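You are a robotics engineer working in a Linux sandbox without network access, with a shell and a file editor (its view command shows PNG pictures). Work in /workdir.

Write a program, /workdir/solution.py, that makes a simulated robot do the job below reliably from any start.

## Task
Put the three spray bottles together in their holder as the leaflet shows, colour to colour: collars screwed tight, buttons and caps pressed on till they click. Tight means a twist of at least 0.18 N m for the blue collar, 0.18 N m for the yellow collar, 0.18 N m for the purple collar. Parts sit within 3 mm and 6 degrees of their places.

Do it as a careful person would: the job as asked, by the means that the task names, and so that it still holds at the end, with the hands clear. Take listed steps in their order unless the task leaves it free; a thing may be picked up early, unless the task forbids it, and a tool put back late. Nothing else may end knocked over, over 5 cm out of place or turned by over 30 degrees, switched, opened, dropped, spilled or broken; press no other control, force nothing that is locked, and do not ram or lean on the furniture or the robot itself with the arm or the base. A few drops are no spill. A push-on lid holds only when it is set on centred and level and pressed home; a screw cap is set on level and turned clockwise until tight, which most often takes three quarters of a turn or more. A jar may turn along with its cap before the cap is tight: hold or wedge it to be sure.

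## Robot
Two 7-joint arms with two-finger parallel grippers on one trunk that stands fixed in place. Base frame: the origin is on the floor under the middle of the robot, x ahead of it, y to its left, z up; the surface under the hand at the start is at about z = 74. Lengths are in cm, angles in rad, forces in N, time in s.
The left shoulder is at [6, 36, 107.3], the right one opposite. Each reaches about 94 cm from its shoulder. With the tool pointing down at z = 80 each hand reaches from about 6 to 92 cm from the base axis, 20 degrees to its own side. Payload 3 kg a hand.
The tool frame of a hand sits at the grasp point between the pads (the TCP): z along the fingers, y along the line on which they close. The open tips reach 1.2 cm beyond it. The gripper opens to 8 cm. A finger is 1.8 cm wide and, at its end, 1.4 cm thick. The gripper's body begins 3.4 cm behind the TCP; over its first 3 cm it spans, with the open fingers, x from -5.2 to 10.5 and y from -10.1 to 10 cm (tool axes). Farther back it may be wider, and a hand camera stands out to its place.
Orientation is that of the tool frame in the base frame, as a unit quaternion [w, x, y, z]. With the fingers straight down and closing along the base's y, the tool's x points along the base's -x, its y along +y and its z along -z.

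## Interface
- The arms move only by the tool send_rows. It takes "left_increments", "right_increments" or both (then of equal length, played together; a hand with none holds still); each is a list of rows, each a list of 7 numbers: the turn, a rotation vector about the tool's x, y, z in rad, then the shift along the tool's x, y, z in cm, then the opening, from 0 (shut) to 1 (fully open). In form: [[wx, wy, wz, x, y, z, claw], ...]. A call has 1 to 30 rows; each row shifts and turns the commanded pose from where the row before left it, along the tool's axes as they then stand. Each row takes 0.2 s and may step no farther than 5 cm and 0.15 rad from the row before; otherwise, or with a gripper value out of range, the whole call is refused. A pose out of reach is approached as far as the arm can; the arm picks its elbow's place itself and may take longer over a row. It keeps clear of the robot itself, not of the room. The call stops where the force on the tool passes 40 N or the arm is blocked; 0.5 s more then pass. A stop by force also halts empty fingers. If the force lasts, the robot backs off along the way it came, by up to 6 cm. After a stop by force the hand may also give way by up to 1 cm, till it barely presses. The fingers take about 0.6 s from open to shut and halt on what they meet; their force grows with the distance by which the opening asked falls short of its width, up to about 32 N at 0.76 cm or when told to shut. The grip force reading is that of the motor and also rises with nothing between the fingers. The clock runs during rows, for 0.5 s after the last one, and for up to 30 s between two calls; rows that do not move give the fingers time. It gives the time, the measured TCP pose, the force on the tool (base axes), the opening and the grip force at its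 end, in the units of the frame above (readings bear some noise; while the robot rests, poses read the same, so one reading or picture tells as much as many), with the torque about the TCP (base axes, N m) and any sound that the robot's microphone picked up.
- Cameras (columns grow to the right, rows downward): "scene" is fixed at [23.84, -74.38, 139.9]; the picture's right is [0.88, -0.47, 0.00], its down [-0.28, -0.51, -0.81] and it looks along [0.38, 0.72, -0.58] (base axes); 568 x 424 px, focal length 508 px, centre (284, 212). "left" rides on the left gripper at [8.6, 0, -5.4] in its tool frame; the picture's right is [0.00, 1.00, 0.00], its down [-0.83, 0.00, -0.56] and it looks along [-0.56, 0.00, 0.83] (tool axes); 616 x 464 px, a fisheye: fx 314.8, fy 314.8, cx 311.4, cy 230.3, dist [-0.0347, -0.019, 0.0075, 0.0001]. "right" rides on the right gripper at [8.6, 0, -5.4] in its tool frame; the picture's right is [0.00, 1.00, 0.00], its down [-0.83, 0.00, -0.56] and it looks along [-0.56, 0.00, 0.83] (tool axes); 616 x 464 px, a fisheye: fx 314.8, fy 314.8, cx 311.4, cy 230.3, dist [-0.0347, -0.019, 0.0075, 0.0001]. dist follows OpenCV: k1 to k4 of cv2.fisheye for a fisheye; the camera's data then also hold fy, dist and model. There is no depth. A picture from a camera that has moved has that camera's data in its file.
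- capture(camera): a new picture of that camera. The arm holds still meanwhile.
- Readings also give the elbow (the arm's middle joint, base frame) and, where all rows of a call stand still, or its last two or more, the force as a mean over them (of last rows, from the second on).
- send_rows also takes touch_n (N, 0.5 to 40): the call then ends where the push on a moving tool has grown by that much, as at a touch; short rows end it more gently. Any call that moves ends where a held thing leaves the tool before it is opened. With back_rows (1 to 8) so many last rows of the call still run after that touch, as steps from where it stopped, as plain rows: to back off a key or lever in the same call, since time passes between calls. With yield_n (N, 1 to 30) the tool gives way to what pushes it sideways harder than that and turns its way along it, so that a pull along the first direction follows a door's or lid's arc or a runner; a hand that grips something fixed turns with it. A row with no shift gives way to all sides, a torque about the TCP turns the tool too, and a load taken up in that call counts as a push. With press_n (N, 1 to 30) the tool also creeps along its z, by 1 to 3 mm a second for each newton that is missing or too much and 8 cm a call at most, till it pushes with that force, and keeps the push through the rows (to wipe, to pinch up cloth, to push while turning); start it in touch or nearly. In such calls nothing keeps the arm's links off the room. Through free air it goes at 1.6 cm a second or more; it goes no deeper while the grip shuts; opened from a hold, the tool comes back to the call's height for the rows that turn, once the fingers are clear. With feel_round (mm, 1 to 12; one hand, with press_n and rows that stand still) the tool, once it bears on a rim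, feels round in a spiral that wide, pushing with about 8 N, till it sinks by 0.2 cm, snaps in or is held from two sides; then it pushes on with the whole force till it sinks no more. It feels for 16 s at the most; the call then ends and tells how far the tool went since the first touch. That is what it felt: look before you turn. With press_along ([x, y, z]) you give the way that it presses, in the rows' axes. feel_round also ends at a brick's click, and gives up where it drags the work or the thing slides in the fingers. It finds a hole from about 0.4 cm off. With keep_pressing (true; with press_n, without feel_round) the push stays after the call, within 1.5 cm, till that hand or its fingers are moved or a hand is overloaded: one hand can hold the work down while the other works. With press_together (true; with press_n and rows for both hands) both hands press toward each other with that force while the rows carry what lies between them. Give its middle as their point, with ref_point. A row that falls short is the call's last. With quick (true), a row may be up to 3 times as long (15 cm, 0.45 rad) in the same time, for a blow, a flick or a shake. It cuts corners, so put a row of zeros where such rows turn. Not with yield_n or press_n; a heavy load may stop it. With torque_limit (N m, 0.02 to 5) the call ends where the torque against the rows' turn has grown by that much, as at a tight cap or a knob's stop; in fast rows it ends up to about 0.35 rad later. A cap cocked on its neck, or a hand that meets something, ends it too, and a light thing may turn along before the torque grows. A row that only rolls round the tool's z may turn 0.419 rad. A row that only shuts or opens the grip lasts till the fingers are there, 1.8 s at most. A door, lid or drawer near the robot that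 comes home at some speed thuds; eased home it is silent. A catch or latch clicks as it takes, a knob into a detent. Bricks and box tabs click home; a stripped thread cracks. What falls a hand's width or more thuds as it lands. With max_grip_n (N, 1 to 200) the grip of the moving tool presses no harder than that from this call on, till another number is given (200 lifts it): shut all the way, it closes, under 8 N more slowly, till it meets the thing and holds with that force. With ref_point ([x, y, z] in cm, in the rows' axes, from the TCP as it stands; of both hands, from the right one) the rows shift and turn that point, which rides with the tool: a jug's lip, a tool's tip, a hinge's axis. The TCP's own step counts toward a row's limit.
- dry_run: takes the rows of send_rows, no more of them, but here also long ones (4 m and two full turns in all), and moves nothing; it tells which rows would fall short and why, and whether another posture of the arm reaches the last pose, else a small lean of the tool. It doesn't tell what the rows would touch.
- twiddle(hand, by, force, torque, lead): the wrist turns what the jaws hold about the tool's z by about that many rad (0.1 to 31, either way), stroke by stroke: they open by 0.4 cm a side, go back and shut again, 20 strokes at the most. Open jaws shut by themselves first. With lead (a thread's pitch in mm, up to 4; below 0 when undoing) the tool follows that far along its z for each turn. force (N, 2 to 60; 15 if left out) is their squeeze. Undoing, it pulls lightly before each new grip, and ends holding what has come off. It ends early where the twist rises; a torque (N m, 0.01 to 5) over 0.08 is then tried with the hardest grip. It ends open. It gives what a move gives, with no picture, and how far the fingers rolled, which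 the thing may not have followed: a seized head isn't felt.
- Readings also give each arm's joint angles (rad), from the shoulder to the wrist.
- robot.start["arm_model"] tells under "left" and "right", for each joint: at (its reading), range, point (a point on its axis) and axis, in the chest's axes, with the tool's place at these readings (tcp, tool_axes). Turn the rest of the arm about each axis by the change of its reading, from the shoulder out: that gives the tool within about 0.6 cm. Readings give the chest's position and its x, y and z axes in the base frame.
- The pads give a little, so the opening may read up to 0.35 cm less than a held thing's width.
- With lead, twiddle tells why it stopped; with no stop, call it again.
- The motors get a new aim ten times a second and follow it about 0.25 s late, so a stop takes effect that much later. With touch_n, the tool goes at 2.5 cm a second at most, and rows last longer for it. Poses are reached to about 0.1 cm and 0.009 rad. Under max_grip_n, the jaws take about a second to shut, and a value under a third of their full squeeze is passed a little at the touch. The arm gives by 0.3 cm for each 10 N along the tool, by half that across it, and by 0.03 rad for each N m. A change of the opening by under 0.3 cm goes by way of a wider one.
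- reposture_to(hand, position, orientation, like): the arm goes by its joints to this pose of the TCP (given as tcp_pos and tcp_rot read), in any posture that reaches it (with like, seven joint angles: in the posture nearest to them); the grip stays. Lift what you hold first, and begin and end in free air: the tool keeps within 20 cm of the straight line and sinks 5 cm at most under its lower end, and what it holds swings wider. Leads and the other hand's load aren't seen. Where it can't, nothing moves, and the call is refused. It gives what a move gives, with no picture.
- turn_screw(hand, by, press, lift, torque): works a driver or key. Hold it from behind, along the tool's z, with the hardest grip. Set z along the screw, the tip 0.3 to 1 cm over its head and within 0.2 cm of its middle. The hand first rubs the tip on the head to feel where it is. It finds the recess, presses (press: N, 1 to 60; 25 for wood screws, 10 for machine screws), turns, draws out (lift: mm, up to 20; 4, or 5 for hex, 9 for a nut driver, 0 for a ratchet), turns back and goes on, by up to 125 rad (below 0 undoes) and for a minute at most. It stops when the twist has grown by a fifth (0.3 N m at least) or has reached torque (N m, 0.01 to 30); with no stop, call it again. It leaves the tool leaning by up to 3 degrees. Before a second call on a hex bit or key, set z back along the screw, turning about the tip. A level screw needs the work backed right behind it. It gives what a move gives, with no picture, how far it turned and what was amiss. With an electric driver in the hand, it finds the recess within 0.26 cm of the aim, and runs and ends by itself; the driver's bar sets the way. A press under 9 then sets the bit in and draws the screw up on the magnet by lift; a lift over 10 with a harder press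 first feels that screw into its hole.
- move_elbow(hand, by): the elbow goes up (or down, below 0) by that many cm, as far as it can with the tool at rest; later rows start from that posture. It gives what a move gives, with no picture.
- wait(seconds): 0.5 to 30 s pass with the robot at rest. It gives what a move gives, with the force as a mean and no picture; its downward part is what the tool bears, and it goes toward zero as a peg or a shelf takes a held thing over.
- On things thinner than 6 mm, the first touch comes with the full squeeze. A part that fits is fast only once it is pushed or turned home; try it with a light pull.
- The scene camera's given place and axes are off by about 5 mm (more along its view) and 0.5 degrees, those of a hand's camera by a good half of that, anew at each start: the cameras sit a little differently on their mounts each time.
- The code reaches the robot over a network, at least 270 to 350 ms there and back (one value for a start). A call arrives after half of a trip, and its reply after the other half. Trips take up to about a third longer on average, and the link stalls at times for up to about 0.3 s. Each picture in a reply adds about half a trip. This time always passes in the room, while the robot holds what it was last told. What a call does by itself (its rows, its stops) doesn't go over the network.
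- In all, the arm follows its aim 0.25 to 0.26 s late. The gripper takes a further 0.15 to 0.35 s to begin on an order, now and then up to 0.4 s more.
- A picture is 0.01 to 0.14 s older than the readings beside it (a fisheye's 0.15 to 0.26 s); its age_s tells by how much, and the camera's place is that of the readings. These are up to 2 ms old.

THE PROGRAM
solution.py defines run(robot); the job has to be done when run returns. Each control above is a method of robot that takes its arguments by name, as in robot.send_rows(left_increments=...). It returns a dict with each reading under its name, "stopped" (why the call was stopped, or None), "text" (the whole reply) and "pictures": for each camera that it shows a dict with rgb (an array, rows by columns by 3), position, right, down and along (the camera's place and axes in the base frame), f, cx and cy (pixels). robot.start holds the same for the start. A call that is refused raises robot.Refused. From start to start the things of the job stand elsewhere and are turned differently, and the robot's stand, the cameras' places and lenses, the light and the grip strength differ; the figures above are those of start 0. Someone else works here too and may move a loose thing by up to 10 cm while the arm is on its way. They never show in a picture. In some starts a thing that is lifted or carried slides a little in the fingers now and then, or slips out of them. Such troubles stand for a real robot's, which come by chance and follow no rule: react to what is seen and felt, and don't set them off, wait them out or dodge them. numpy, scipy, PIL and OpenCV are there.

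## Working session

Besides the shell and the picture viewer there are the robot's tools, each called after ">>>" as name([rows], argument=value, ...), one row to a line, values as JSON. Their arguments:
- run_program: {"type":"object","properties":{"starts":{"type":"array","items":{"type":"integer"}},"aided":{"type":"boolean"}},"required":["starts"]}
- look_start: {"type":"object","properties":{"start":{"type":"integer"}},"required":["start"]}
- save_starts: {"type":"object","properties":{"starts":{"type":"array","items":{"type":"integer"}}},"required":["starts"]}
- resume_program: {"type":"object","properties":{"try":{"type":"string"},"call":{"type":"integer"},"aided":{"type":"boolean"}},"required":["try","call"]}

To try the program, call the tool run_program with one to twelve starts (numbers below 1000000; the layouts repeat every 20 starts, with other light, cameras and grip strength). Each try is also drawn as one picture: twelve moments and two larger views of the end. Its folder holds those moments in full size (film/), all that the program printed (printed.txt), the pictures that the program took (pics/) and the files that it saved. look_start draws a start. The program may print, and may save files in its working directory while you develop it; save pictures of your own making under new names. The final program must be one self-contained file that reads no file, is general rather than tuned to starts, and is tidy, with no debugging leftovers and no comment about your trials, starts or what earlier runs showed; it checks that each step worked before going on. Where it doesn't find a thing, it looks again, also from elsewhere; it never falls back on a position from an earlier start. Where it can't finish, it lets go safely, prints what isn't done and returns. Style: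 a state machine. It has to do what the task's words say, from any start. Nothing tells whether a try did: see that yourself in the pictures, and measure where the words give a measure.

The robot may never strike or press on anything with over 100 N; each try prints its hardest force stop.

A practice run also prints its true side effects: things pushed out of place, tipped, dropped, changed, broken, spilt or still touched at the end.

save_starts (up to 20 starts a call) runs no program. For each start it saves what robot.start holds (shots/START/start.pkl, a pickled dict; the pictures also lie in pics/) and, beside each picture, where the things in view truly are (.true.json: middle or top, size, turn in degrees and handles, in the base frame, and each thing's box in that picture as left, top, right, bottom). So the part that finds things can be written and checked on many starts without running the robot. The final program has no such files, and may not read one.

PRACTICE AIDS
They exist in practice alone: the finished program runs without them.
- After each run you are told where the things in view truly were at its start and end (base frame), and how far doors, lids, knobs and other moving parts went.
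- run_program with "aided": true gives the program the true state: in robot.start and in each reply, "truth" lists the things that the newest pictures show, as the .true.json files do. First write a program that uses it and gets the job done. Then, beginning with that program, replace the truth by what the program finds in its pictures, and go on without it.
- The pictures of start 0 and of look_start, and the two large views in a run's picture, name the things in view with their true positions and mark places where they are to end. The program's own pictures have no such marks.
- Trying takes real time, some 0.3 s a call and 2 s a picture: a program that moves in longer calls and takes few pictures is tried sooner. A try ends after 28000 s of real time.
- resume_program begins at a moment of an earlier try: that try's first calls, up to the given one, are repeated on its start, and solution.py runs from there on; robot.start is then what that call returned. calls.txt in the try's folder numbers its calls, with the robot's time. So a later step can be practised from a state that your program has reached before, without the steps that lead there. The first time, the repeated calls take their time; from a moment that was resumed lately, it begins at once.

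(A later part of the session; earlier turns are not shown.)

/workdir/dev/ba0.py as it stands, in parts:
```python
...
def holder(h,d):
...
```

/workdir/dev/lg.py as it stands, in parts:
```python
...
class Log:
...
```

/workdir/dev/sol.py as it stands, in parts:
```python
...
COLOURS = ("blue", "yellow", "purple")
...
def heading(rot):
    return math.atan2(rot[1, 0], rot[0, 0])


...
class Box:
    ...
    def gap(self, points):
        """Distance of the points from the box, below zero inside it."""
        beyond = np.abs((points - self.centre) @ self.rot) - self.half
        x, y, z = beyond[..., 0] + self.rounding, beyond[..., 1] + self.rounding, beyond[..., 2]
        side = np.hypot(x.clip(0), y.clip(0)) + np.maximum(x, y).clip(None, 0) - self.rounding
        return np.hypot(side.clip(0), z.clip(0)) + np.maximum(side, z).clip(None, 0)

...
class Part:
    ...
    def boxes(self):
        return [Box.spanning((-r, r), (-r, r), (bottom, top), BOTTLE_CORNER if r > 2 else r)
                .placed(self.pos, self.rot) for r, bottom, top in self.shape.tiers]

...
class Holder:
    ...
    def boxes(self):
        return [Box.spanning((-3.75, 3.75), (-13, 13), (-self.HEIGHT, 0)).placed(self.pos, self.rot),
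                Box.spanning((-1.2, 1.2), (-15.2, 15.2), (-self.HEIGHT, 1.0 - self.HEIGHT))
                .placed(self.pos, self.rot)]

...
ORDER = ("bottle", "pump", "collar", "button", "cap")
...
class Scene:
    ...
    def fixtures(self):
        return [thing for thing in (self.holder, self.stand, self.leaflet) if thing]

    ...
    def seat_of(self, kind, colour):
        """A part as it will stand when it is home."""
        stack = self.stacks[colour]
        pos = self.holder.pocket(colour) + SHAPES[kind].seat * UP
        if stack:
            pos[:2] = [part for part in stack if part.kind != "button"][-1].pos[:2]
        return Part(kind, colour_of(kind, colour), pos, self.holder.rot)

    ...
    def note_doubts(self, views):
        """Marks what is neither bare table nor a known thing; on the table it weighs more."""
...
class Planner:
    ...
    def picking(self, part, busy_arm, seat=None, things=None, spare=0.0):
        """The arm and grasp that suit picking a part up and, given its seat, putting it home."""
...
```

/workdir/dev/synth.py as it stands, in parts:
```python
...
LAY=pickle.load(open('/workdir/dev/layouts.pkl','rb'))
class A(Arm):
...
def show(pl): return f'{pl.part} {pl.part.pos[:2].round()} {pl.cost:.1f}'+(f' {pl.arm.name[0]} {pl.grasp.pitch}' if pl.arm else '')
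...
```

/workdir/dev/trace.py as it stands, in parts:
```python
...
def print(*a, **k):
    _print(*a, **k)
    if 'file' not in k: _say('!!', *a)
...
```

```bash
cd /workdir; cat dev/src/e_job.py
```

```text
# ---------------------------------------------------------------- the state machine

class State(Enum):
    SURVEY = auto()
    CALIBRATE = auto()
    MAP = auto()
    CHOOSE = auto()
    SEARCH = auto()
    APPROACH = auto()
    GRASP = auto()
    PARK = auto()
    CARRY = auto()
    SEAT = auto()
    RELEASE = auto()
    SCREW = auto()
    RECOVER = auto()
    FINISH = auto()
    DONE = auto()


SURVEY_POSES = ((44, 42, 0.35), (46, 14, 0.35), (58, 14, 0.0), (58, 38, 0.1))
STEEP, SLANTING = (0.3, 0.1, 0.5, -0.15), (-0.15, 0.1, 0.35, 0.6)     # pitches to look from
SNAPPING = ("button", "cap")
ALIGNED = 0.08
EMPTY = 0.14            # the fingers hold nothing if they are closer than this
PATIENCE = 14           # setbacks allowed in one step
TIGHT = 0.18


class Job:
    def __init__(self, robot):
        self.robot = robot
        self.arms = [Arm(robot, "right"), Arm(robot, "left")]
        self.arm = None         # the arm that is away from its home pose
        self.scene = Scene()
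        self.planner = Planner(self.scene, self.arms)
        self.views = []
        self.steps = [(kind, colour) for kind in ORDER for colour in COLOURS]
        self.undone = []
        self.setbacks = 0
        self.plan = Plan(None)  # how the part at hand is picked up
        self.held = None        # the part between the fingers, in the tool frame
        self.grip = 0.0         # the opening at which it is held
        self.lost = None        # a part to look for, at its last known place
        self.missed = []        # parts that were not there when the hand came for them
        self.parking = None     # the pose in which the held part is to be set down

    def run(self):
        """Each state does one thing and names the state that follows; a setback leads to RECOVER."""
        actions = {State.SURVEY: self.survey, State.CALIBRATE: self.calibrate, State.MAP: self.map,
                   State.CHOOSE: self.choose, State.SEARCH: self.search, State.APPROACH: self.approach,
                   State.GRASP: self.grasp, State.PARK: self.park, State.CARRY: self.carry,
                   State.SEAT: self.seat, State.RELEASE: self.release, State.SCREW: self.screw,
                   State.RECOVER: self.recover, State.FINISH: self.finish}
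        state = State.SURVEY
        while state is not State.DONE:
            try:
                state = actions[state]()
            except (Setback, self.robot.Refused) as setback:
                print(f"{state.name.lower()}: {setback}")
                self.setbacks += 1
                state = State.RECOVER if self.setbacks < 2 * PATIENCE else State.DONE

    # ---- moving about

    def use(self, arm):
        """Only one arm at a time works over the table."""
        if self.arm not in (None, arm):
            self.travel(self.arm.home, FULL_OPENING)
        self.arm = arm

    def travel(self, goal, opening=None):
        """Goes up, across at a safe height, and down to the goal."""
        arm, stride = self.arm, CARRYING_STRIDE if self.held else STRIDE
        first, *way = self.planner.crossing(arm, goal, max(arm.width, opening or 0), self.held)
        if first.pos[2] > arm.pose.pos[2] + 0.2:
            self.go([first], stride)
        if first.pos[2] > 92 and not self.held:
            arm.straighten()
        arm.opening = arm.opening if opening is None else opening
        if self.held:
            self.go(way, stride)
            self.go([goal], stride, touch_n=6)
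        else:
            self.go(way + [goal], stride)
        if np.linalg.norm(arm.pose.pos - goal.pos) > 1.5:
            raise Setback("the arm fell short")

    def go(self, poses, stride, **options):
        stopped = self.arm.follow(poses, stride, **options)
        self.check_grip()
        if stopped:
            raise Setback("the arm was stopped on its way")

    def check_grip(self):
        held, arm = self.held, self.arm
        if held and arm.width < EMPTY:
            self.held, self.lost = None, carried(held, arm.pose.pos, arm.rot)
            raise Setback(f"the {held} has left the fingers")
        if held and arm.width < self.grip - 0.35:
            self.held, self.grip = replace(held, pos=held.pos - 2.5 * UP @ arm.rot), arm.width
            raise Setback(f"the {held} has slid too far in the fingers")

    def look_from(self, arm, pose):
        """A picture from a pose, or from as near to it as the arm gets."""
        try:
            self.use(arm)
            self.travel(pose, FULL_OPENING)
        except Setback as setback:
            print(f"look: {setback}")
        return self.arm.look()

    def look_pose(self, arm, point, twist, distance, pitches=STEEP):
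        """A pose that shows a point with the wrist at a given twist; None if there is none."""
        scene = self.scene
        boxes, skin = boxes_of(scene.things()) + [TABLE_TOP], hand_skin(FULL_OPENING)[::5]
        fronts = [thing for thing in scene.things() if all(box.gap(point) > 0.3 for box in thing.boxes())]
        for extra, pitch in itertools.product((0, 4, 9), pitches):
            rot = Pose(point, arm.yaw_for(point, twist), pitch).rot
            eye = point - (distance + extra) * rot @ arm.camera.seat_rot[:, 2]
            pose = Pose(eye - rot @ arm.camera.seat_pos, arm.yaw_for(point, twist), pitch)
            hidden = pitches is SLANTING and any(thing.covers(eye, point[None])[0] for thing in fronts)
            farthest = pose.pos[0] + max(PALM[0].half[1], (skin @ pose.rot[0]).max())
            if hidden or farthest > scene.back or arm.strain(pose) > 1.5 or scene.ventures(skin, pose):
                continue
            if clearance(skin, pose, boxes, 3.0) >= 3.0:
                return pose
        return None

    def look_round(self, point, twists, distance=28.0, pitches=STEEP):
        """Pictures of a point from several sides, taken one by one as they are asked for."""
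        for twist in twists:
            for arm in sorted(self.arms, key=lambda arm: arm.remoteness(point) + 12 * (arm is not self.arm)):
                pose = self.look_pose(arm, point, twist, distance, pitches)
                if pose:
                    yield self.look_from(arm, pose)
                    break

    def busy_arm_first(self):
        return sorted(self.arms, key=lambda arm: arm is not self.arm)

    # ---- getting to know the table

    def survey(self):
        self.arm, scene = self.arms[1], self.scene
        for yaw in (0.0, -0.6):
            for arm in self.arms:
                poses = [Pose(np.array([x, y * arm.side, 104.0]), yaw * arm.side, pitch)
                         for x, y, pitch in SURVEY_POSES]
                self.views += [self.look_from(arm, pose) for pose in poses]
                arm.camera.learn_table([view for view in self.views if view.camera is arm.camera])
            scene.holder, scene.stand = find_holder(self.views), find_stand(self.views, len(COLOURS))
            scene.leaflet = find_leaflet(self.views, bare_table(self.views))
            if len(scene.fixtures()) == 3:
                break
        if scene.holder is None:
            print("the holder was not found")
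            return State.FINISH
        return State.CALIBRATE

    def calibrate(self):
        scene = self.scene
        for arm in self.busy_arm_first():
            for twists in ((1.2, -0.2, -1.5, -2.7), (-2.0, -0.8, 0.6)):
                poses = [self.look_pose(arm, scene.holder.pos, twist, 25.0) for twist in twists]
                self.views += [self.look_from(arm, pose) for pose in poses if pose]
                own = [view for view in self.views if view.camera is arm.camera]
                holder, support = calibrate(arm.camera, own, scene.holder)
                if support > 0.8:
                    scene.holder = holder
                    break
        return State.MAP

    def map(self):
        """Finds the parts: first the coloured ones, so that the rest can be told from other clutter."""
        scene, places = self.scene, self.hiding_places()
        while True:
            self.add_missing(COLOURS)
            scene.note_doubts(self.views)
            self.add_missing(["white"])
            if not self.missing() or not places:
                break
            self.views += self.look_round(places.pop(0), (-2.8, -1.4))
        scene.note_doubts(self.views)
        self.fill_far_pocket_first()
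        return State.CHOOSE

    def fill_far_pocket_first(self):
        """Orders the bottles so that none need be lifted over another."""
        scene, count = self.scene, len(COLOURS)
        bottles = [part.pos for part in scene.loose if part.kind == "bottle"] or [scene.holder.pos]
        self.steps[:count] = sorted(self.steps[:count], key=lambda step: -np.linalg.norm(
            scene.holder.pocket(step[1]) - np.mean(bottles, axis=0)))

    def missing(self):
        """How many parts of each kind and colour are still needed and have no known place."""
        needed = Counter((kind, colour_of(kind, colour)) for kind, colour in self.steps)
        return needed - Counter(part.name for part in self.scene.loose)

    def add_missing(self, colours):
        for (kind, colour), count in self.missing().items():
            if colour in colours:
                self.scene.add_parts(self.views, kind, colour, count)

    def hiding_places(self):
        """Points on the table to look at again: behind the tall things, then all over."""
        scene = self.scene
        places = [thing.pos + thing.rot @ [6, 0, 0] for thing in (scene.stand, scene.holder) if thing]
        places += [np.array([x, y, 0.0]) for x, y in ((35, -40), (35, 0), (35, 40), (70, 40), (70, 5), (70, -35))]
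        return [np.r_[place[:2], TABLE] for place in places]

    def search(self):
        """Looks for the lost part, first round its last known place, then everywhere."""
        scene, lost, seat, inspected = self.scene, self.lost, self.seat_now(), []
        self.lost = None
        for point in [np.r_[lost.pos[:2], TABLE]] + self.hiding_places():
            views = list(self.look_round(point, (-0.2, -1.4, -2.6)))
            scene.follow_neighbours(views, point)
            if lost.kind == "pump":
                scene.follow_stand(views)
                scene.add_parts(views, *lost.name, self.missing()[lost.name])
            if lost.name == seat.name and self.missing()[lost.name]:
                scene.add_seated(views, *self.steps[0])
            leads = find_fallen(views, lost, point, 24.0, scene.things()) if self.missing()[lost.name] else []
            for lead in [lead for lead, score in leads if score > 0.35 and not scene.is_foreign(lead)][:3]:
                if self.missing()[lost.name] and not any(map(lead.is_at, inspected)):
                    inspected.append(lead)
                    self.inspect(lead, views)
            if not self.missing()[lost.name] or lost.name != seat.name or scene.loose_like(seat):
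                return State.CHOOSE
        return self.give_up("none was found that could be grasped")

    def inspect(self, lead, wide_views):
        """Looks closely at what may be a part, from all sides, and takes it up if it is one."""
        scene = self.scene
        scene.strays.append(lead)
        views = list(self.look_round(lead.middle, (-2.8, -1.4, 0.0, 1.3), 21.0, SLANTING))
        scene.strays.remove(lead)
        views += wide_views[:max(0, 3 - len(views))]
        scene.add_found(find_fallen(views, lead, lead.middle, 6.0, scene.things()), 1)

    # ---- choosing what to do

    def seat_now(self):
        return self.scene.seat_of(*self.steps[0])

    def advance(self):
        self.steps.pop(0)
        self.setbacks = 0
        return State.CHOOSE

    def give_up(self, reason):
        """Leaves this step, and what would go on top of it, undone."""
        kind, colour = self.steps[0]
        self.undone.append(f"{kind} of the {colour} bottle: {reason}")
        self.undone += [f"{k} of the {c} bottle" for k, c in self.steps[1:] if c == colour]
        self.steps[1:] = [step for step in self.steps[1:] if step[1] != colour]
        return self.advance()

    def choose(self):
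        if not self.steps:
            return State.FINISH
        if self.setbacks > PATIENCE:
            return self.give_up("too many setbacks")
        scene, seat = self.scene, self.seat_now()
        if any(part.kind == seat.kind == "collar" for part in scene.stacks[self.steps[0][1]]):
            return State.SCREW
        if not scene.loose_like(seat):
            self.lost = seat
            return State.SEARCH
        clearing = seat.kind == "bottle" and self.setbacks < 4 and self.planner.clearing(self.arm)
        self.plan = clearing or self.planner.fetching(seat, self.arm)
        if self.plan.arm:
            return State.APPROACH
        print(f"there is no room to grasp the {seat}")
        scene.strays += scene.loose_like(seat)
        scene.loose = [part for part in scene.loose if part not in scene.strays]
        return State.CHOOSE

    # ---- picking up and setting down

    def approach(self):
        """Goes above the part, and corrects its place and the grasp by a close picture."""
        plan, old, scene = self.plan, self.plan.part, self.scene
        self.use(plan.arm)
        self.travel(plan.grasp.raised(HOVER), old.shape.width + plan.spare + FINGER_ROOM)
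        part = resight(plan.arm.look(), old, scene.things(without=[old]))
        if part is None and not any(map(old.is_at, self.missed)):
            self.lose(old, "is not where it was seen")
        part = part or old
        turn = part.rot @ old.rot.T
        pos = part.pos + turn @ (plan.grasp.pos - old.pos)
        grasp = Pose(pos, plan.grasp.yaw + heading(turn), plan.grasp.pitch)
        change = np.linalg.norm(grasp.pos - plan.grasp.pos) + 3 * abs(heading(turn))
        old.pos, old.rot, plan.grasp = part.pos, part.rot, grasp
        if change > 0.6:
            self.setbacks += 1
            return State.CHOOSE
        return State.GRASP

    def lose(self, part, why):
        """Forgets where a part is; what has failed several times at one place is taken for no part."""
        self.scene.loose.remove(part)
        self.missed.append(part)
        if sum(map(part.is_at, self.missed)) > 2:
            self.scene.strays.append(part)
        self.lost = part
        raise Setback(f"the {part} {why}")

    def grasp(self):
        arm, plan, part = self.arm, self.plan, self.plan.part
        stopped = arm.follow([plan.grasp.raised(HOVER - 1), plan.grasp.raised(0.3)], stride=1.0, touch_n=4)
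        if stopped and arm.pose.pos[2] > plan.grasp.pos[2] + 0.6:
            self.lose(part, "was not reached, the hand met something on its way down")
        arm.follow([plan.grasp], touch_n=4)
        arm.set_opening(0.0)
        if arm.width < EMPTY or not plan.shut_on and abs(arm.width - part.shape.width) > 0.35:
            self.lose(part, "was not between the fingers")
        self.scene.loose.remove(part)
        self.held, self.grip = gripped(plan.shut_on or part, arm), arm.width
        if plan.homeward:
            return State.CARRY
        self.parking = self.planner.parking(arm, self.held, self.seat_now()) or plan.grasp
        self.setbacks += 1
        return State.PARK

    def park(self):
        """Sets the held part down away from its seat."""
        arm, goal, held = self.arm, self.parking, self.held
        self.travel(goal.raised(4.0 - held.shape.bottom))
        if not arm.follow([goal.raised(0.5)], stride=0.5, touch_n=3):
            arm.shift(-3.0 * UP, stride=0.1, touch_n=3)
        self.check_grip()
        self.lost = carried(held, arm.pose.pos, arm.rot)
        self.let_go(HOVER)
        return State.SEARCH

    def open_fingers(self):
        self.arm.set_opening(max(self.arm.width + FINGER_ROOM, self.arm.opening))
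        self.held = None

    def let_go(self, rise):
        self.open_fingers()
        self.arm.shift(min(rise, max(0.0, 104 - self.arm.pose.pos[2])) * UP, stride=2.0)

    # ---- putting home

    def carry(self):
        seat = self.seat_now()
        goal, _ = self.planner.placing(self.arm, self.held, seat, self.arm.pose.yaw)
        if goal is None:
            raise Setback(f"there is no room to put the {self.held} home")
        self.travel(goal.raised(seat.shape.entry + 2.0))
        return State.SEAT

    def held_in(self, view):
        return carried(self.held, view.tool_pos, view.tool_rot)

    def check_hold(self):
        """Notes a slip of the held part if pictures from two heights agree on it. Returns the last one."""
        arm, things = self.arm, self.scene.things()
        view = arm.look()
        first = locate_slipped(view, self.held_in(view), things)
        if first is None:
            return view
        first = within(first, view.tool_pos, view.tool_rot)
        arm.shift(1.5 * UP)
        self.check_grip()
        view = arm.look()
        second = locate_slipped(view, self.held_in(view), things)
        if second and pixels_apart(view, second, carried(first, view.tool_pos, view.tool_rot)) < 5:
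            self.held = within(second, view.tool_pos, view.tool_rot)
        return view

    def sight_seat(self, view, held):
        """The held part's seat, by the pocket or by what stands in it as the picture shows them."""
        scene, (kind, colour) = self.scene, self.steps[0]
        if kind != "bottle":
            scene.refit_stack(view, colour, [held])
            return self.seat_now()
        blockers = scene.things(without=[scene.holder]) + [held]
        found, _ = locate([view], [[scene.holder]], 0.35, blockers)
        (holder,), support = fit([view], found, (0.2, 0.2, 0, 0, 0, 0.01), blockers)
        holder = holder if support > 0.45 else scene.holder
        return Part(kind, colour, holder.pocket(colour), holder.rot)

    def align(self, view, height, nudge):
        """Brings the held part over its seat, at a height above it, by what the camera shows.

        Returns the seat and the height of the grasp point at which the part is home.
        """
        arm = self.arm
        for round_ in range(4):
            view = arm.look() if round_ else view
            held, _ = locate_held(view, self.held_in(view), self.scene.things())
            seat = self.sight_seat(view, held)
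            error = seat.pos + nudge + height * UP - held.pos
            turn = wrapped(heading(seat.rot) - heading(held.rot), math.pi / 2) if held.kind == "bottle" else 0.0
            home = holding_pose(self.held, seat, arm.pose.yaw + turn)
            if held.tilt < 0.03:
                home = replace(home, pos=arm.pose.pos + seat.pos - held.pos)
            goal = replace(home, pos=home.pos + nudge + height * UP)
            miss = np.linalg.norm(error[:2]) + 2 * abs(turn) + 0.2 * abs(error[2]) + 2 * held.tilt
            if miss > ALIGNED:
                way = [goal.at_height(arm.pose.pos[2]), goal] if error[2] < -1 else [goal]
                arm.follow(way, stride=1.0, touch_n=4)
                self.check_grip()
            if miss < 3 * ALIGNED:
                break
        return seat, home.pos[2]

    def seat(self):
        """Lowers the part onto its seat; where it catches, tries again a little to the side.

        A small part that keeps catching may have shifted unseen: it is gripped anew before more force is used.
        """
        arm, (kind, colour) = self.arm, self.steps[0]
        shape, snaps = SHAPES[kind], kind in SNAPPING
        arm.clicked = False
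        for attempt in range(3 if snaps and self.setbacks < 3 else 14):
            view = self.check_hold()
            if self.held_in(view).tilt > 0.2 and self.setbacks < PATIENCE:
                self.setbacks += 1
                return State.CARRY
            nudge = 0.04 * math.sqrt(max(0, attempt - 1)) * spun(2.4 * attempt)[:, 0]
            seat, home = self.align(view, shape.snug + 0.25, nudge)
            down = home + shape.thread
            touched = arm.shift((down - 0.7 - arm.pose.pos[2]) * UP, stride=0.25, touch_n=8 if snaps else 3)
            self.check_grip()
            caught = arm.pose.pos[2] > down + 0.25 and not arm.clicked
            if caught and (kind == "bottle" or attempt % 4 == 3 and kind != "collar"):
                arm.feel_way_down(12 if snaps else 7)
                self.check_grip()
            if arm.clicked or (touched or not snaps) and arm.pose.pos[2] < down + 0.25:
                if snaps:
                    arm.press_till_click()
                if arm.clicked or kind == "bottle":
                    arm.press(6)    # the bottle must stand on the pocket's floor when it is let go
                self.scene.stacks[colour].append(replace(seat, pos=seat.pos + shape.thread * UP))
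                return State.RELEASE
            arm.shift(max(0.4, home + shape.snug + 0.25 - arm.pose.pos[2]) * UP)
        raise Setback(f"the {self.held} does not go home")

    def release(self):
        kind, colour = self.steps[0]
        shape, snaps = SHAPES[kind], kind in SNAPPING
        clicked = snaps and self.arm.clicked
        start = self.arm.pose
        self.open_fingers()
        if snaps:
            self.wipe_off(colour)
        self.arm.follow([start.raised(4.0)], stride=2.0)
        in_place = self.sits(colour, shape.thread, 0.4 if clicked else 0.22)
        if not in_place and not clicked:
            self.lost = self.scene.stacks[colour].pop()
            raise Setback(f"the {self.lost} does not sit right")
        if snaps and not (in_place and clicked):
            doubt = "it clicked, but is not seen in its place" if clicked else "no click was heard"
            self.undone.append(f"{kind} of the {colour} bottle: {doubt}")
        return State.SCREW if shape.thread else self.advance()

    def wipe_off(self, colour):
        """A part may cling to an open finger: twists the hand free, till the part is seen to stay behind."""
        arm, scene, start = self.arm, self.scene, self.arm.pose
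        for angle in (0.3, 0.5, 0.2, 0.4):
            options = [(replace(start, yaw=start.yaw + turn), 0.0) for turn in (-angle, angle)]
            twisted, _ = self.planner.best_pose(arm, options, scene.stacks[colour][-1], scene.things())
            arm.follow([start, twisted or start, start.raised(1.3)], stride=1.0)
            if scene.top_sits(arm.look(), colour, 0.0, 0.4):
                break

    def sits(self, colour, rise, slack=0.22):
        """Tells whether the top part of a stack is seen upright, so much above its seat."""
        scene = self.scene
        others = self.look_round(scene.stacks[colour][-1].pos, (-0.2, -1.6), 18.0)
        views = itertools.chain([self.arm.look()], others)
        return any(scene.top_sits(view, colour, rise, slack) for view in views)

    def reach_collar(self, plan, height):
        """Puts the open fingers round the collar, which rests at a height above its seat."""
        arm, shape = self.arm, plan.part.shape
        pos = self.scene.stacks[self.steps[0][1]][-1].pos
        grasp = replace(plan.grasp, pos=np.r_[pos[:2], self.seat_now().pos[2] + height + shape.grip])
        arm.set_opening(shape.width + FINGER_ROOM)
        arm.follow([replace(grasp, pos=arm.pose.pos)])
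        arm.follow([grasp], stride=1.0, touch_n=4)

    def hover_over_collar(self, plan):
        self.use(plan.arm)
        self.travel(plan.grasp.raised(3.5), plan.part.shape.width + FINGER_ROOM)
        self.scene.refit_stack(plan.arm.look(), self.steps[0][1])

    def screw(self):
        """Runs the collar down, feels that it is tight and sees that it is low; else undoes it."""
        colour, thread = self.steps[0][1], SHAPES["collar"].thread
        stack = self.scene.stacks[colour]
        plan = self.planner.screwing(stack[-1], self.arm)
        if plan.grasp is None:
            return self.give_up("there is no room to turn it")
        self.hover_over_collar(plan)
        arm, wound, tight = plan.arm, 0.0, False
        for height in (thread, 0.1, 0.1):
            if not tight:
                self.reach_collar(plan, height)
                angle, stopped = arm.twiddle(16.0, TIGHT + 0.07)
                wound += angle
                if stopped:
                    self.reach_collar(plan, 0.1)
                    tight = arm.tighten(TIGHT)
        self.let_go(4.0)
        stack[-1] = replace(stack[-1], pos=np.r_[stack[-1].pos[:2], self.seat_now().pos[2]])
        if tight and self.sits(colour, 0.0):
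            return self.advance()
        self.hover_over_collar(plan)
        left = min(wound, 14.0) + 2.0
        while left > 0.5:
            self.reach_collar(plan, thread * max(0.0, 1 - left / 16))
            left -= max(1.0, arm.twiddle(-left, 3 * TIGHT)[0])
        self.lost = stack.pop()
        raise Setback(f"the {self.lost} does not screw down")

    # ---- when things go wrong, and the end

    def recover(self):
        """Puts back what is held, and gets the hand clear."""
        self.planner.failed.append(self.plan)
        if self.held and self.setbacks < PATIENCE + 3:
            self.parking = self.planner.parking(self.arm, self.held, self.seat_now()) or self.plan.grasp
            return State.PARK
        if self.held:
            self.arm.shift((TABLE - self.arm.pose.pos[2]) * UP, touch_n=3)
        self.let_go(HOVER)
        return State.SEARCH if self.lost and self.steps else State.CHOOSE

    def finish(self):
        self.travel(self.arm.home, FULL_OPENING)
        return State.DONE


def run(robot):
    job = Job(robot)
    job.run()
    undone = job.undone + [f"{kind} of the {colour} bottle" for kind, colour in job.steps]
    print("not done: " + "; ".join(undone) if undone else "all three bottles are put together")
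```

```bash
cd /workdir; cat dev/lg.py; cat dev/synth.py; cat dev/tv.sh; ls; ls runs 2>/dev/null | tail -15
```

```text
import sys,pickle,glob; sys.path.insert(0,'/workdir/dev')
import sol
from sol import *
from PIL import Image
np.set_printoptions(precision=2,suppress=True,linewidth=200)
def unplain(x):
    if isinstance(x,tuple) and len(x)==2 and x[0] in('Part','Holder','Stand','Leaflet'): return getattr(sol,x[0])(**x[1])
    if isinstance(x,dict): return {k:unplain(v) for k,v in x.items()}
    if isinstance(x,list): return [unplain(v) for v in x]
    return x
class Log:
    def __init__(s,run):
        s.L=pickle.load(open(sorted(glob.glob(f"/workdir/runs/{run}/log.pkl")+glob.glob(f"/workdir/runs/{run}_*/log.pkl"))[0],'rb')); s.cams={}
        for l in s.L:
            c=s.cams.setdefault(l['cam'],Camera.__new__(Camera)); c.seat_pos,c.seat_rot=l['seat']; c.correction=l['corr']; c.table_tint=l['tint']
    def __len__(s): return len(s.L)
    def __getitem__(s,i):
        l=s.L[i]; p=dict(l['pic']); p['rgb']=cv2.imdecode(p['rgb'],1); v=View(p,s.cams[l['cam']],l['w'])
        v.job=unplain(l['job']); v.scene=Scene(); v.scene.__dict__.update({k:x for k,x in v.job['scene'].items() if x is not None}); v.truth=l['truth']; v.tag=l['tag']; v.n=i; v.l=l
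        return v
def crop(v,things,size=None,out=400,blockers=(),gain=1.3,centre=None):
    uv=v.project(v.edges_of(things,blockers)[:,:3]) if things else np.zeros((0,2))
    if centre is not None: c=v.project(np.array(centre,float))
    elif len(uv): c=(uv.min(0)+uv.max(0))/2
    else: c=v.middle
    size=size or (np.ptp(uv,axis=0).max()/2+15 if len(uv) else 300); s=out/(2*size)
    M=np.array([[s,0,-(c[0]-size)*s],[0,s,-(c[1]-size)*s]])
    im=cv2.warpAffine(np.clip(v.rgb*float(gain),0,255).astype(np.uint8),M,(out,out),flags=cv2.INTER_CUBIC)
    for p in uv: cv2.circle(im,tuple((M@np.r_[p,1]*16).astype(int).tolist()),18,(255,0,0),-1,cv2.LINE_AA,4)
    im=im[::-1,::-1].copy(); cv2.putText(im,f'{getattr(v,"n","")} {getattr(v,"tag","")}',(3,12),0,.45,(255,255,0)); return im
def sheet(ims,cols=4,path='/tmp/a.png'):
    ims=list(ims); ims+=[ims[0]*0]*(-len(ims)%cols)
    Image.fromarray(np.vstack([np.hstack(ims[i:i+cols]) for i in range(0,len(ims),cols)])).save(path)
"""Plans whole jobs on real and made-up layouts, without the robot."""
import sys,time; sys.path.insert(0,'/workdir/dev')
from lg import *
LAY=pickle.load(open('/workdir/dev/layouts.pkl','rb'))
class A(Arm):
    def __init__(s,name,cam):
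        s.name=name; s.side=1 if name=='left' else -1; s.shoulder=np.array([6.0,36.0*s.side,107.3]); s.camera=Camera.__new__(Camera); s.camera.__dict__.update(cam)
def make(n):
    _,plain,bare,cams=LAY[n%20]; sc=Scene(); sc.__dict__.update({k:x for k,x in unplain(pickle.loads(pickle.dumps(plain))).items() if x is not None})
    if hasattr(sc,'centre_stand'): sc.centre_stand()
    sol.bare_table=lambda views: bare; sc.note_doubts([])
    if n>=20:
        rng=np.random.default_rng(n); parts=[p for p in sc.loose if p.kind!='pump']; sc.loose=[p for p in sc.loose if p.kind=='pump']; H=sc.holder.pos
        edge=ndimage.distance_transform_edt(sc.doubt==0)*CELL
        for p in parts:
            while True:
                p.pos=np.r_[H[0]+np.clip(rng.normal(-2,12),-30,30),H[1]+rng.uniform(-40,45),74]; r=p.shape.radius*(1.3 if p.kind=='bottle' else 1)
                c=np.rint((p.pos[:2]-WORKSPACE[0,0,:2])/CELL).astype(int)
                if not(H[0]-19<p.pos[0]<H[0]+27) or edge[tuple(c)]<5: continue
                if min(b.gap(p.pos+.3*UP) for b in sc.holder.boxes())-r>0.3 and sc.stand.boxes()[1].gap(p.pos+.5*UP)-r>2.4 and sc.leaflet.boxes()[1].gap(p.pos)-r>3.5 and all(np.linalg.norm(p.pos-o.pos)-r-o.shape.radius>2.3 for o in sc.loose): break
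            p.rot=spun(rng.uniform(-3,3)); sc.loose.append(p)
    return sc,Planner(sc,[A(k,cams[k]) for k in('right','left')])
def show(pl): return f'{pl.part} {pl.part.pos[:2].round()} {pl.cost:.1f}'+(f' {pl.arm.name[0]} {pl.grasp.pitch}' if pl.arm else '')
def play(n):
    sc,P=make(n); out=[]; arm=None; steps=[(k,c) for k in ORDER for c in COLOURS]; parks=0; t0=time.time(); ok=True
    while steps:
        k,c=steps[0]; seat=sc.seat_of(k,c)
        pl=(k=='bottle' and parks<4 and P.clearing(arm)) or P.fetching(seat,arm)
        if not pl.arm or parks>8:
            p=sc.loose_like(seat)[0]; ok=False
            out.append(f'STUCK {p} {p.pos[:2].round(1)} H{sc.holder.boxes()[0].gap(p.pos+UP):.1f} S{sc.stand.boxes()[0].gap(p.pos+UP):.1f} L{sc.leaflet.boxes()[1].gap(p.pos):.1f} parks {parks}'); sc.loose.remove(p); sc.stacks[c].append(seat); steps.pop(0); parks=0; continue
        arm=pl.arm; arm.pose=pl.grasp; arm.rot=pl.grasp.rot; sc.loose.remove(pl.part)
        if not pl.homeward:
            held=gripped(pl.part,arm); g=P.parking(arm,held,seat) or pl.grasp; q=carried(held,g.pos,g.rot); sc.loose.append(q); out.append(f'park {show(pl)}'); parks+=1; continue
        if pl.cost>6: out.append(show(pl))
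        sc.stacks[c].append(seat); steps.pop(0); parks=0
    return f'{n} {"ok" if ok else "FAIL"} {time.time()-t0:.0f}s '+'; '.join(out)
if __name__=='__main__':
    from multiprocessing import Pool
    ns=[int(a) for a in sys.argv[1:]] if len(sys.argv)!=3 else range(int(sys.argv[1]),int(sys.argv[2]))
    with Pool(2) as p:
        for r in p.imap(play,ns): print(r,flush=True)
#!/bin/bash
# key lines of a trace
grep -nE "INJECTED|^!!|fallen|hollow|fetching|parking|SLID|SLIP|stopped|MOVED|Traceback|Error" runs/$1/trace.txt | grep -vE "fetching.*pitch 0.0 home True" | sed -E "s/'size': \[[^]]*\], //; s/'(name|centre|yaw|tilt)': //g; s/, 'foot_top_z.*//; s/  +/ /g; s/ q35=[^ ]*//; s/; the commanded pose.*//" | cut -c1-${2:-190}
dev
pics
runs
shots
solution.py
start0
trace.txt
040_start36
041_start227
041_start36
042_start230
042_start231
042_start232
042_start233
042_start234
042_start235
042_start237
042_start238
042_start239
042_start243
042_start247
042_start256
```

```bash
cd /workdir; cat dev/build.sh; cat dev/src/trace.py 2>/dev/null || ls dev/src dev
```

```text
#!/bin/bash
# build.sh [tail]  -> solution.py
cd /workdir; cat dev/src/[a-z]_*.py > dev/sol.py; cp dev/sol.py solution.py
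for t in "$@"; do cat dev/$t.py >> solution.py; done
dev:
askew.py
ba0.py
base.py
base2.py
build.sh
data.py
dims.py
drops.py
ed.py
exp.py
faults.py
fitb.py
fitr.py
jump.py
jump2.py
jump3.py
jump4.py
layouts.pkl
lg.py
mont.py
near.py
scatter.py
scenes.py
sol.py
src
src_v1
src_v2
src_v3
src_v4
src_v5
src_v6
src_v7
synth.py
t_acc.py
t_askew.py
t_bad.py
t_fall.py
t_foreign.py
t_lying.py
t_neigh.py
t_survey.py
trace.py
tv.sh
vis0.py
x1.py
yellow.py
yellow_b.py

dev/src:
a_geometry.py
b_vision.py
c_arm.py
d_plan.py
e_job.py
```

```bash
cd /workdir; export OMP_NUM_THREADS=1 OPENBLAS_NUM_THREADS=1; cat > /tmp/t1.py <<'E'
import sys; sys.path.insert(0,'/workdir/dev')
from synth import *
L=Log('042_start239')
tags=[(i,l['tag']) for i,l in enumerate(L.L)]
print([t for t in tags if t[0]<24]); print(tags[-40:])
_,_,bare,cams=LAY[19]
def setup(i):
    v=L[i]; sc=v.scene
    sol.bare_table=lambda views: bare; sc.note_doubts([])
    return sc,Planner(sc,[A(k,cams[k]) for k in('right','left')])
i=next(i for i,t in tags if 'approach' in t.lower())
sc,P=setup(i)
print([(str(p),p.pos.round(1)) for p in sc.loose], sc.holder.pos, sc.stand.pos)
for part in sc.loose:
    if part.kind in ORDER[2:] and sc.holder.boxes()[0].gap(part.pos) < 10:
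        stacks = [sc.seat_of(kind, colour) for kind in ORDER[:ORDER.index(part.kind) + 1] for colour in COLOURS]
        a=P.picking(part,None,things=sc.fixtures()+stacks)
        b=P.picking(part,None,things=sc.fixtures()+stacks+[p for p in sc.loose if ORDER.index(p.kind)>=ORDER.index(part.kind)])
        print(part,part.pos,'later',show(a),a.grasp,'| with loose',show(b),'| now',show(P.picking(part,None)))
E
python /tmp/t1.py; grep -n "no room\|not done" runs/042_start239/printed.txt
```

```text
[(0, 'survey'), (1, 'survey'), (2, 'survey'), (3, 'survey'), (4, 'survey'), (5, 'survey'), (6, 'survey'), (7, 'survey'), (8, 'calibrate'), (9, 'calibrate'), (10, 'calibrate'), (11, 'calibrate'), (12, 'calibrate'), (13, 'calibrate'), (14, 'calibrate'), (15, 'calibrate'), (16, 'approach'), (17, 'seat'), (18, 'seat'), (19, 'release'), (20, 'approach'), (21, 'seat'), (22, 'seat'), (23, 'release')]
[(110, 'search'), (111, 'search'), (112, 'search'), (113, 'search'), (114, 'search'), (115, 'search'), (116, 'search'), (117, 'search'), (118, 'search'), (119, 'search'), (120, 'search'), (121, 'search'), (122, 'search'), (123, 'search'), (124, 'search'), (125, 'search'), (126, 'search'), (127, 'search'), (128, 'search'), (129, 'search'), (130, 'search'), (131, 'search'), (132, 'search'), (133, 'search'), (134, 'search'), (135, 'search'), (136, 'search'), (137, 'search'), (138, 'search'), (139, 'search'), (140, 'approach'), (141, 'seat'), (142, 'seat'), (143, 'release'), (144, 'release'), (145, 'approach'), (146, 'seat'), (147, 'seat'), (148, 'release'), (149, 'release')]
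[('blue bottle', array([50. , -2.6, 74. ])), ('yellow bottle', array([33.2, -3.1, 74. ])), ('purple bottle', array([40.9, 39.4, 74. ])), ('blue collar', array([55.3,  4.3, 74. ])), ('yellow collar', array([35.6, 25.6, 74. ])), ('purple collar', array([31.7,  5.6, 74. ])), ('blue cap', array([ 35.8, -12.8,  74. ])), ('yellow cap', array([37.9,  5.1, 74. ])), ('purple cap', array([ 45.1, -24.8,  74. ])), ('pump', array([ 57.9, -27. ,  83.7])), ('pump', array([ 56.3, -21.8,  83.7])), ('pump', array([ 54.7, -16.5,  83.7])), ('button', array([49.6, -9.3, 74. ])), ('button', array([ 35.6, -34.5,  74. ])), ('button', array([ 31.4, -35.7,  74. ]))] [43.74 -2.06 77.19] [ 56.29 -21.75  83.7 ]
blue collar [55.35  4.29 74.  ] later blue collar [55.  4.] 0.4 l 0.0 Pose(pos=array([55.35,  4.29, 75.5 ]), yaw=np.float64(-2.3575994687963626), pitch=0.0) | with loose blue collar [55.  4.] 0.4 l 0.0 | now blue collar [55.  4.] 0.3 r 0.0
purple collar [31.71  5.61 74.  ] later purple collar [32.  6.] 0.3 r 0.0 Pose(pos=array([31.71,  5.61, 75.5 ]), yaw=np.float64(0.7839931847934305), pitch=0.0) | with loose purple collar [32.  6.] 0.3 r 0.0 | now purple collar [32.  6.] 0.3 r 0.0
blue cap [ 35.79 -12.82  74.  ] later blue cap [ 36. -13.] 0.9 l -0.2 Pose(pos=array([ 35.79, -12.82,  76.75]), yaw=np.float64(-0.0014049786040178924), pitch=-0.2) | with loose blue cap [ 36. -13.] 0.9 l -0.2 | now blue cap [ 36. -13.] 0.5 l 0.0
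yellow cap [37.86  5.12 74.  ] later yellow cap [38.  5.] 3.7 r -0.3 Pose(pos=array([37.86,  5.12, 76.81]), yaw=np.float64(-0.0014049786040177814), pitch=-0.3) | with loose yellow cap [38.  5.] 3.7 r -0.3 | now yellow cap [38.  5.] 2.3 l 0.3
purple cap [ 45.08 -24.8   74.  ] later purple cap [ 45. -25.] 0.3 r 0.0 Pose(pos=array([ 45.08, -24.8 ,  76.6 ]), yaw=np.float64(0.494239798771449), pitch=0.0) | with loose purple cap [ 45. -25.] 0.3 r 0.0 | now purple cap [ 45. -25.] 0.3 r 0.0
button [49.55 -9.27 74.  ] later button [50. -9.] inf None | with loose button [50. -9.] inf | now button [50. -9.] inf
2:there is no room to grasp the button
3:not done: button of the purple bottle: none was found that could be grasped; cap of the purple bottle
```

```bash
cd /workdir; export OMP_NUM_THREADS=1 OPENBLAS_NUM_THREADS=1; cat > /tmp/t2.py <<'E'
import sys; sys.path.insert(0,'/workdir/dev')
from synth import *
L=Log('042_start239')
_,_,bare,cams=LAY[19]
def setup(i):
    v=L[i]; sc=v.scene
    sol.bare_table=lambda views: bare; sc.note_doubts([])
    return sc,Planner(sc,[A(k,cams[k]) for k in('right','left')])
for i,l in enumerate(L.L):
    if l['tag']!='approach' or i>100: continue
    sc,P=setup(i)
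    part=[p for p in sc.loose if p.kind=='button' and abs(p.pos[0]-49.5)<1]
    if not part: continue
    print(i,{c:[p.kind for p in s] for c,s in sc.stacks.items()}, show(P.picking(part[0],None)))
sc,P=setup(16)
print(sc.holder.boxes()[0].centre,sc.holder.boxes()[0].half,[ (b.centre,b.half) for b in sc.stand.boxes()], heading(sc.stand.rot))
print([t for t in L[16].truth])
E
python /tmp/t2.py | cut -c1-2500; python dev/synth.py 19; cat dev/src/c_arm.py
```

```text
16 {'blue': [], 'yellow': [], 'purple': []} button [50. -9.] inf
20 {'blue': [], 'yellow': [], 'purple': ['bottle']} button [50. -9.] inf
24 {'blue': [], 'yellow': ['bottle'], 'purple': ['bottle']} button [50. -9.] inf
28 {'blue': ['bottle'], 'yellow': ['bottle'], 'purple': ['bottle']} button [50. -9.] inf
32 {'blue': ['bottle', 'pump'], 'yellow': ['bottle'], 'purple': ['bottle']} button [50. -9.] inf
37 {'blue': ['bottle', 'pump'], 'yellow': ['bottle', 'pump'], 'purple': ['bottle']} button [50. -9.] inf
41 {'blue': ['bottle', 'pump'], 'yellow': ['bottle', 'pump'], 'purple': ['bottle', 'pump']} button [50. -9.] inf
47 {'blue': ['bottle', 'pump', 'collar'], 'yellow': ['bottle', 'pump'], 'purple': ['bottle', 'pump']} button [50. -9.] inf
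54 {'blue': ['bottle', 'pump', 'collar'], 'yellow': ['bottle', 'pump'], 'purple': ['bottle', 'pump']} button [50. -9.] inf
60 {'blue': ['bottle', 'pump', 'collar'], 'yellow': ['bottle', 'pump', 'collar'], 'purple': ['bottle', 'pump']} button [50. -9.] inf
69 {'blue': ['bottle', 'pump', 'collar'], 'yellow': ['bottle', 'pump', 'collar'], 'purple': ['bottle', 'pump', 'collar']} button [50. -9.] inf
74 {'blue': ['bottle', 'pump', 'collar', 'button'], 'yellow': ['bottle', 'pump', 'collar'], 'purple': ['bottle', 'pump', 'collar']} button [50. -9.] inf
[43.74 -2.06 75.59] [ 3.75 13.    1.59] [(array([ 56.29, -21.75,  78.85]), array([2.85, 9.1 , 4.85])), (array([ 56.29, -21.75,  74.6 ]), array([4.1, 9.1, 0.6]))] 0.29789025792208695
[{'name': 'blue bottle', 'centre': [50.0, -2.5, 78.6], 'size': [4.2, 4.2, 9.2], 'yaw': -94.0, 'tilt': 0, 'foot_top_z': [74.0, 83.2]}, {'name': 'spray pump', 'centre': [54.7, -16.5, 80.9], 'size': [2.3, 2.3, 10.8], 'yaw': -73.0, 'tilt': 0, 'foot_top_z': [75.5, 86.3]}, {'name': 'yellow bottle', 'centre': [33.2, -3.1, 78.6], 'size': [4.2, 4.2, 9.2], 'yaw': -138.0, 'tilt': 0, 'foot_top_z': [74.0, 83.2]}, {'name': 'spray pump', 'centre': [56.3, -21.7, 80.9], 'size': [2.3, 2.3, 10.8], 'yaw': -73.0, 'tilt': 0, 'foot_top_z': [75.5, 86.3]}, {'name': 'purple bottle', 'centre': [41.0, 39.4, 78.6], 'size': [4.2, 4.2, 9.2], 'yaw': 82.0, 'tilt': 0, 'foot_top_z': [74.0, 83.2]}, {'name': 'spray pump', 'centre': [57.9, -27.0, 80.9], 'size': [2.3, 2.3, 10.8], 'yaw': -73.0, 'tilt': 0, 'foot_top_z': [75.5, 86.3]}, {'name': 'blue collar', 'centre': [55.4, 4.3, 75.1], 'size': [3.5, 3.5, 2.3], 'yaw': -118.0, 'tilt': 0, 'foot_top_z': [74.0, 76.3]}, {'name': 'spray button', 'centre': [31.5, -35.6, 74.7], 'size': [1.5, 1.5, 1.5], 'yaw': 166.0, 'tilt': 0, 'foot_top_z': [74.0, 75.5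]}, {'name': 'blue cap', 'centre': [35.8, -12.7, 75.8], 'size': [3.1, 3.1, 3.7], 'yaw': 158.0, 'tilt': 0, 'foot_top_z': [74.0, 77.7]}, {'name': 'yellow collar', 'centre': [35.7, 25.7, 75.1], 'size': [3.5, 3.5, 2.3], 'yaw': 162.0, 'tilt': 0, 'foot_top_z': [74.0, 76.3]}, {'name': 'spray button', 'centre': [35.7, -34.5, 74.7], 'size': [1.5, 1.5, 1.5], 'yaw': 54.0, 'tilt': 0, 'foot_top_z': [74.0, 75.5]}, {'name': 'yellow cap', 'centre': [37.9, 5.2, 75.8], 'size': [3.1, 3.1, 3.7], 'yaw': 1.0, 'tilt': 0, 'foot_top_z': [74.0, 77.7]}, {'name': 'purple collar', 'centre': [31.8, 5.7, 75.1], 'size': [3.5, 3.5, 2.3], 'yaw': -11.0, 'tilt': 0, 'foot_top_z': [74.0, 76.3]}, {'name': 'spray button', 'centre': [49.6, -9.2, 74.7], 'size': [1.5, 1.5, 1.5], 'yaw': 49.0, 'tilt': 0, 'foot_top_z': [74.0, 75.5]}, {'name': 'purple cap', 'centre': [45.1, -24.8, 75.8], 'size': [3.1, 3.1, 3.7], 'yaw': -140.0, 'tilt': 0, 'foot_top_z': [74.0, 77.7]}, {'name': 'blue sock peg', 'centre': [51.4, 59.1, 78.8], 'size': [2.2, 1.4, 6.4], 'yaw': -90.0, 'tilt': 0, 'foot_top_z': [75.6, 82.0]}]
19 ok 17s park button [50. -9.] 9.6 l 0.4


# ---------------------------------------------------------------- arms

FULL_OPENING = 8.0
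FINGER_ROOM = 1.1
WRIST_RADIUS = 7.0
TWIST_RANGE = (-3.2, 1.65)
THREAD_PITCH_MM = 3.0
MOST_ROWS = 30
STRIDE, CARRYING_STRIDE, TURN_STRIDE = 4.0, 1.5, 0.13      # per row


class Setback(Exception):
    """A step did not go as planned; the state machine decides what follows."""


@dataclass(eq=False)
class Pose:
    """A tool pose: fingers down, turned by yaw, then tipped by pitch toward the camera's side."""
    pos: np.ndarray
    yaw: float
    pitch: float

    @cached_property
    def rot(self):
        cos, sin = math.cos(self.pitch), math.sin(self.pitch)
        return spun(self.yaw) @ [[-cos, 0, -sin], [0, 1, 0], [sin, 0, -cos]]

    def raised(self, height):
        return replace(self, pos=self.pos + height * UP)

    def at_height(self, z):
        return self.raised(z - self.pos[2])

    def towards(self, other, share):
        return Pose(self.pos + share * (other.pos - self.pos), self.yaw + share * (other.yaw - self.yaw),
                    self.pitch + share * (other.pitch - self.pitch))


def tip_depth(pitch):
    """How far the finger tips reach below the grasp point."""
    return 1.2 * math.cos(pitch) + 0.9 * abs(math.sin(pitch))


class Arm:
    def __init__(self, robot, name):
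        self.robot, self.name, self.side = robot, name, 1 if name == "left" else -1
        self.shoulder = np.array([6.0, 36.0 * self.side, 107.3])
        self.home = Pose(np.array([42.0, 52.0 * self.side, 106.0]), 0.0, 0.0)
        self.clicked = False    # whether a click has been heard since this was last reset
        self.read(robot.start, 0.0)
        self.opening = min(self.width, FULL_OPENING)
        self.camera = Camera(robot.start["pictures"][name], self.pose.pos, self.rot)

    def read(self, reply, yaw_near):
        self.reply = reply
        w, x, y, z = reply[f"{self.name}_tcp_rot"]
        self.rot = rot = Rotation.from_quat([x, y, z, w]).as_matrix()
        yaw = yaw_near + wrapped(math.atan2(-rot[0, 1], rot[1, 1]) - yaw_near)
        self.pose = Pose(np.array(reply[f"{self.name}_tcp_pos"], float), yaw, math.atan2(rot[2, 0], -rot[2, 2]))
        self.width = reply[f"{self.name}_grip_width"]
        self.force = np.array(reply[f"{self.name}_force"])
        self.twist_felt = reply[f"{self.name}_moment"][2]
        self.joints = reply[f"{self.name}_joint angles"]
        self.listen(reply)

    def listen(self, reply):
        sounds = [line for line in reply.get("text", "").splitlines() if line.startswith("heard")]
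        self.clicked |= any("snap" in line or "click" in line for line in sounds)

    def look(self):
        reply = self.robot.capture(camera=self.name)
        self.listen(reply)
        return View(reply["pictures"][self.name], self.camera, self.width)

    def send(self, steps, turn=0.0, **options):
        """Plays steps (turn and shift in the tool's axes); tells whether the call was stopped."""
        rows = [[*map(float, step), self.opening / FULL_OPENING] for step in steps]
        reply = self.robot.send_rows(**{f"{self.name}_increments": rows}, **options)
        self.read(reply, self.pose.yaw + turn / 2)
        return bool(reply["stopped"])

    def follow(self, poses, stride=STRIDE, **options):
        """Moves through the poses along straight lines; tells whether it was stopped."""
        path = [self.pose]
        for pose in poses:
            last = path[-1]
            angle = math.hypot(pose.yaw - last.yaw, pose.pitch - last.pitch)
            count = math.ceil(max(np.linalg.norm(pose.pos - last.pos) / stride, angle / TURN_STRIDE, 1e-6))
            path += [last.towards(pose, (i + 1) / count) for i in range(count)]
        rots = [self.rot] + [pose.rot for pose in path[1:]]
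        steps = [np.r_[Rotation.from_matrix(rot.T @ after).as_rotvec(), rot.T @ (end.pos - start.pos)]
                 for rot, after, start, end in zip(rots, rots[1:], path, path[1:])]
        cuts = [*range(0, len(steps), MOST_ROWS), len(steps)]
        return any(self.send(steps[i:j], path[j].yaw - path[i].yaw, **options) for i, j in zip(cuts, cuts[1:]))

    def shift(self, offset, stride=1.0, **options):
        count = min(MOST_ROWS, math.ceil(np.linalg.norm(offset) / stride + 1e-6))
        return self.send([np.r_[0, 0, 0, self.rot.T @ offset / count]] * count, **options)

    def rest(self, rows, **options):
        return self.send(np.zeros((rows, 6)), **options)

    def set_opening(self, opening):
        self.opening = min(opening, FULL_OPENING)
        self.rest(2)

    def feel_way_down(self, force):
        self.shift(0.3 * UP)
        self.rest(2, press_n=force, feel_round=3, press_along=(self.rot.T @ -UP).tolist())

    def press(self, force):
        self.rest(6, press_n=force, press_along=(self.rot.T @ -UP).tolist())

    def press_till_click(self):
        """Presses harder and harder on what the tool already touches, unless that gives way."""
        floor = self.pose.pos[2] - 0.5
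        for force in (12, 18, 25):
            if not self.clicked and self.pose.pos[2] > floor:
                self.press(force)

    def twiddle(self, angle, torque):
        """Turns what stands between the fingers; tells how far, and whether something stopped it."""
        reply = self.robot.twiddle(hand=self.name, by=angle, force=20, torque=torque,
                                   lead=math.copysign(THREAD_PITCH_MM, angle))
        self.read(reply, self.bearing(self.pose.pos) + self.side * reply[f"{self.name}_joint angles"][6])
        self.opening = min(self.width, FULL_OPENING)
        return abs(reply["fingers rolled"]), bool(reply["stopped"])

    def tighten(self, torque):
        """Grips and turns in small steps; tells whether the wrist has felt the torque beyond doubt."""
        self.set_opening(0.0)
        felt = []
        for _ in range(25):
            self.send([[0, 0, 0.02, 0, 0, 0], [0] * 6, [0] * 6])
            felt.insert(0, self.twist_felt)
            if any(np.mean(felt[:n]) > torque + 0.09 / math.sqrt(n) for n in range(1, len(felt) + 1)):
                return True
        return False

    def remoteness(self, pos):
        """How far a point is from the distance at which the arm works best."""
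        return abs(np.linalg.norm((pos - self.shoulder)[:2]) - 52)

    def bearing(self, pos):
        return math.atan2(pos[1] - self.shoulder[1], pos[0] - self.shoulder[0])

    def yaw_for(self, pos, twist):
        return self.bearing(pos) + self.side * twist

    def wrist(self, pose):
        """The middle of the wrist joint."""
        axis = pose.rot[:, 2]
        flange = pose.pos - 20.7 * axis
        outward = unit((flange - self.shoulder) * [1, 1, 0])
        return flange - 8.8 * unit(outward - (outward @ axis) * axis)

    def strain(self, pose):
        """How awkward a pose is for the arm; infinite if it can't be reached."""
        axis, wrist = pose.rot[:, 2], self.wrist(pose) - self.shoulder
        span, outward = np.linalg.norm(wrist), unit((pose.pos - 20.7 * axis - self.shoulder) * [1, 1, 0])
        across, other_shoulder = -self.side * pose.pos[1], self.shoulder * [1, -1, 1]
        if not 19.5 < span < 70.3 or across > 26 or np.linalg.norm((pose.pos - other_shoulder)[:2]) < 35:
            return math.inf
        forearm = 0.21 - math.asin(wrist[2] / span) + math.acos((span ** 2 + 478) / (78.6 * span))
        bend = math.atan2(-axis[2], axis @ outward) - forearm
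        twist = self.side * (pose.yaw - self.bearing(pose.pos))
        sideways = abs(outward[0] * axis[1] - outward[1] * axis[0])
        if bend < -0.3 or not TWIST_RANGE[0] + 1.5 * sideways <= twist <= TWIST_RANGE[1] - 1.5 * sideways:
            return math.inf
        reaching = 0.4 * max(0.0, span - 66) + 0.05 * max(0.0, across - 15)
        folding = 0.2 * max(0.0, 27 - span) + max(0.0, 24 - span) + 8 * max(0.0, 0.1 - bend) + 3 * (bend < 0)
        return reaching + folding + 0.3 * sideways / (0.3 + abs(bend)) + 0.04 * abs(twist + 0.3)

    def straighten(self):
        """Brings a swivelled elbow or a flipped wrist back, with the tool where it is."""
        if abs(self.joints[2]) < 0.65 and abs(self.joints[4]) < 1.5:
            return
        pose, bearing = self.pose, self.bearing(self.pose.pos)
        x, y, z, w = Rotation.from_matrix(pose.rot).as_quat()
        like = [-self.side * bearing, 0.0, 0.0, 2.3, 0.0, 1.0, self.side * (pose.yaw - bearing)]
        try:
            reply = self.robot.reposture_to(hand=self.name, position=pose.pos.tolist(),
                                            orientation=[w, x, y, z], like=like)
        except self.robot.Refused:
            return
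        self.read(reply, pose.yaw)


# ---------------------------------------------------------------- room for the hand

HAND_SKIN = np.vstack([box.skin(0.6 if box.half.min() < 4 else 1.6) for box in PALM + MOUNTS])


def hand_skin(opening):
    return np.vstack([HAND_SKIN] + [box.skin(0.35) for box in finger_boxes(opening)])


def clearance(skin, pose, boxes, enough, too_little=-math.inf):
    """The least distance between points that ride with the tool and the boxes, between two limits."""
    points, least = pose.rot @ skin.T + pose.pos[:, None], enough
    low, high = points.min(1), points.max(1)
    for box in boxes:
        start, end = box.centre - box.extent - enough, box.centre + box.extent + enough
        if least >= too_little and (end > low).all() and (start < high).all():
            near = points[:, ((points > start[:, None]) & (points < end[:, None])).all(0)]
            least = min(least, box.gap(near.T).min(initial=enough))
    return least
```

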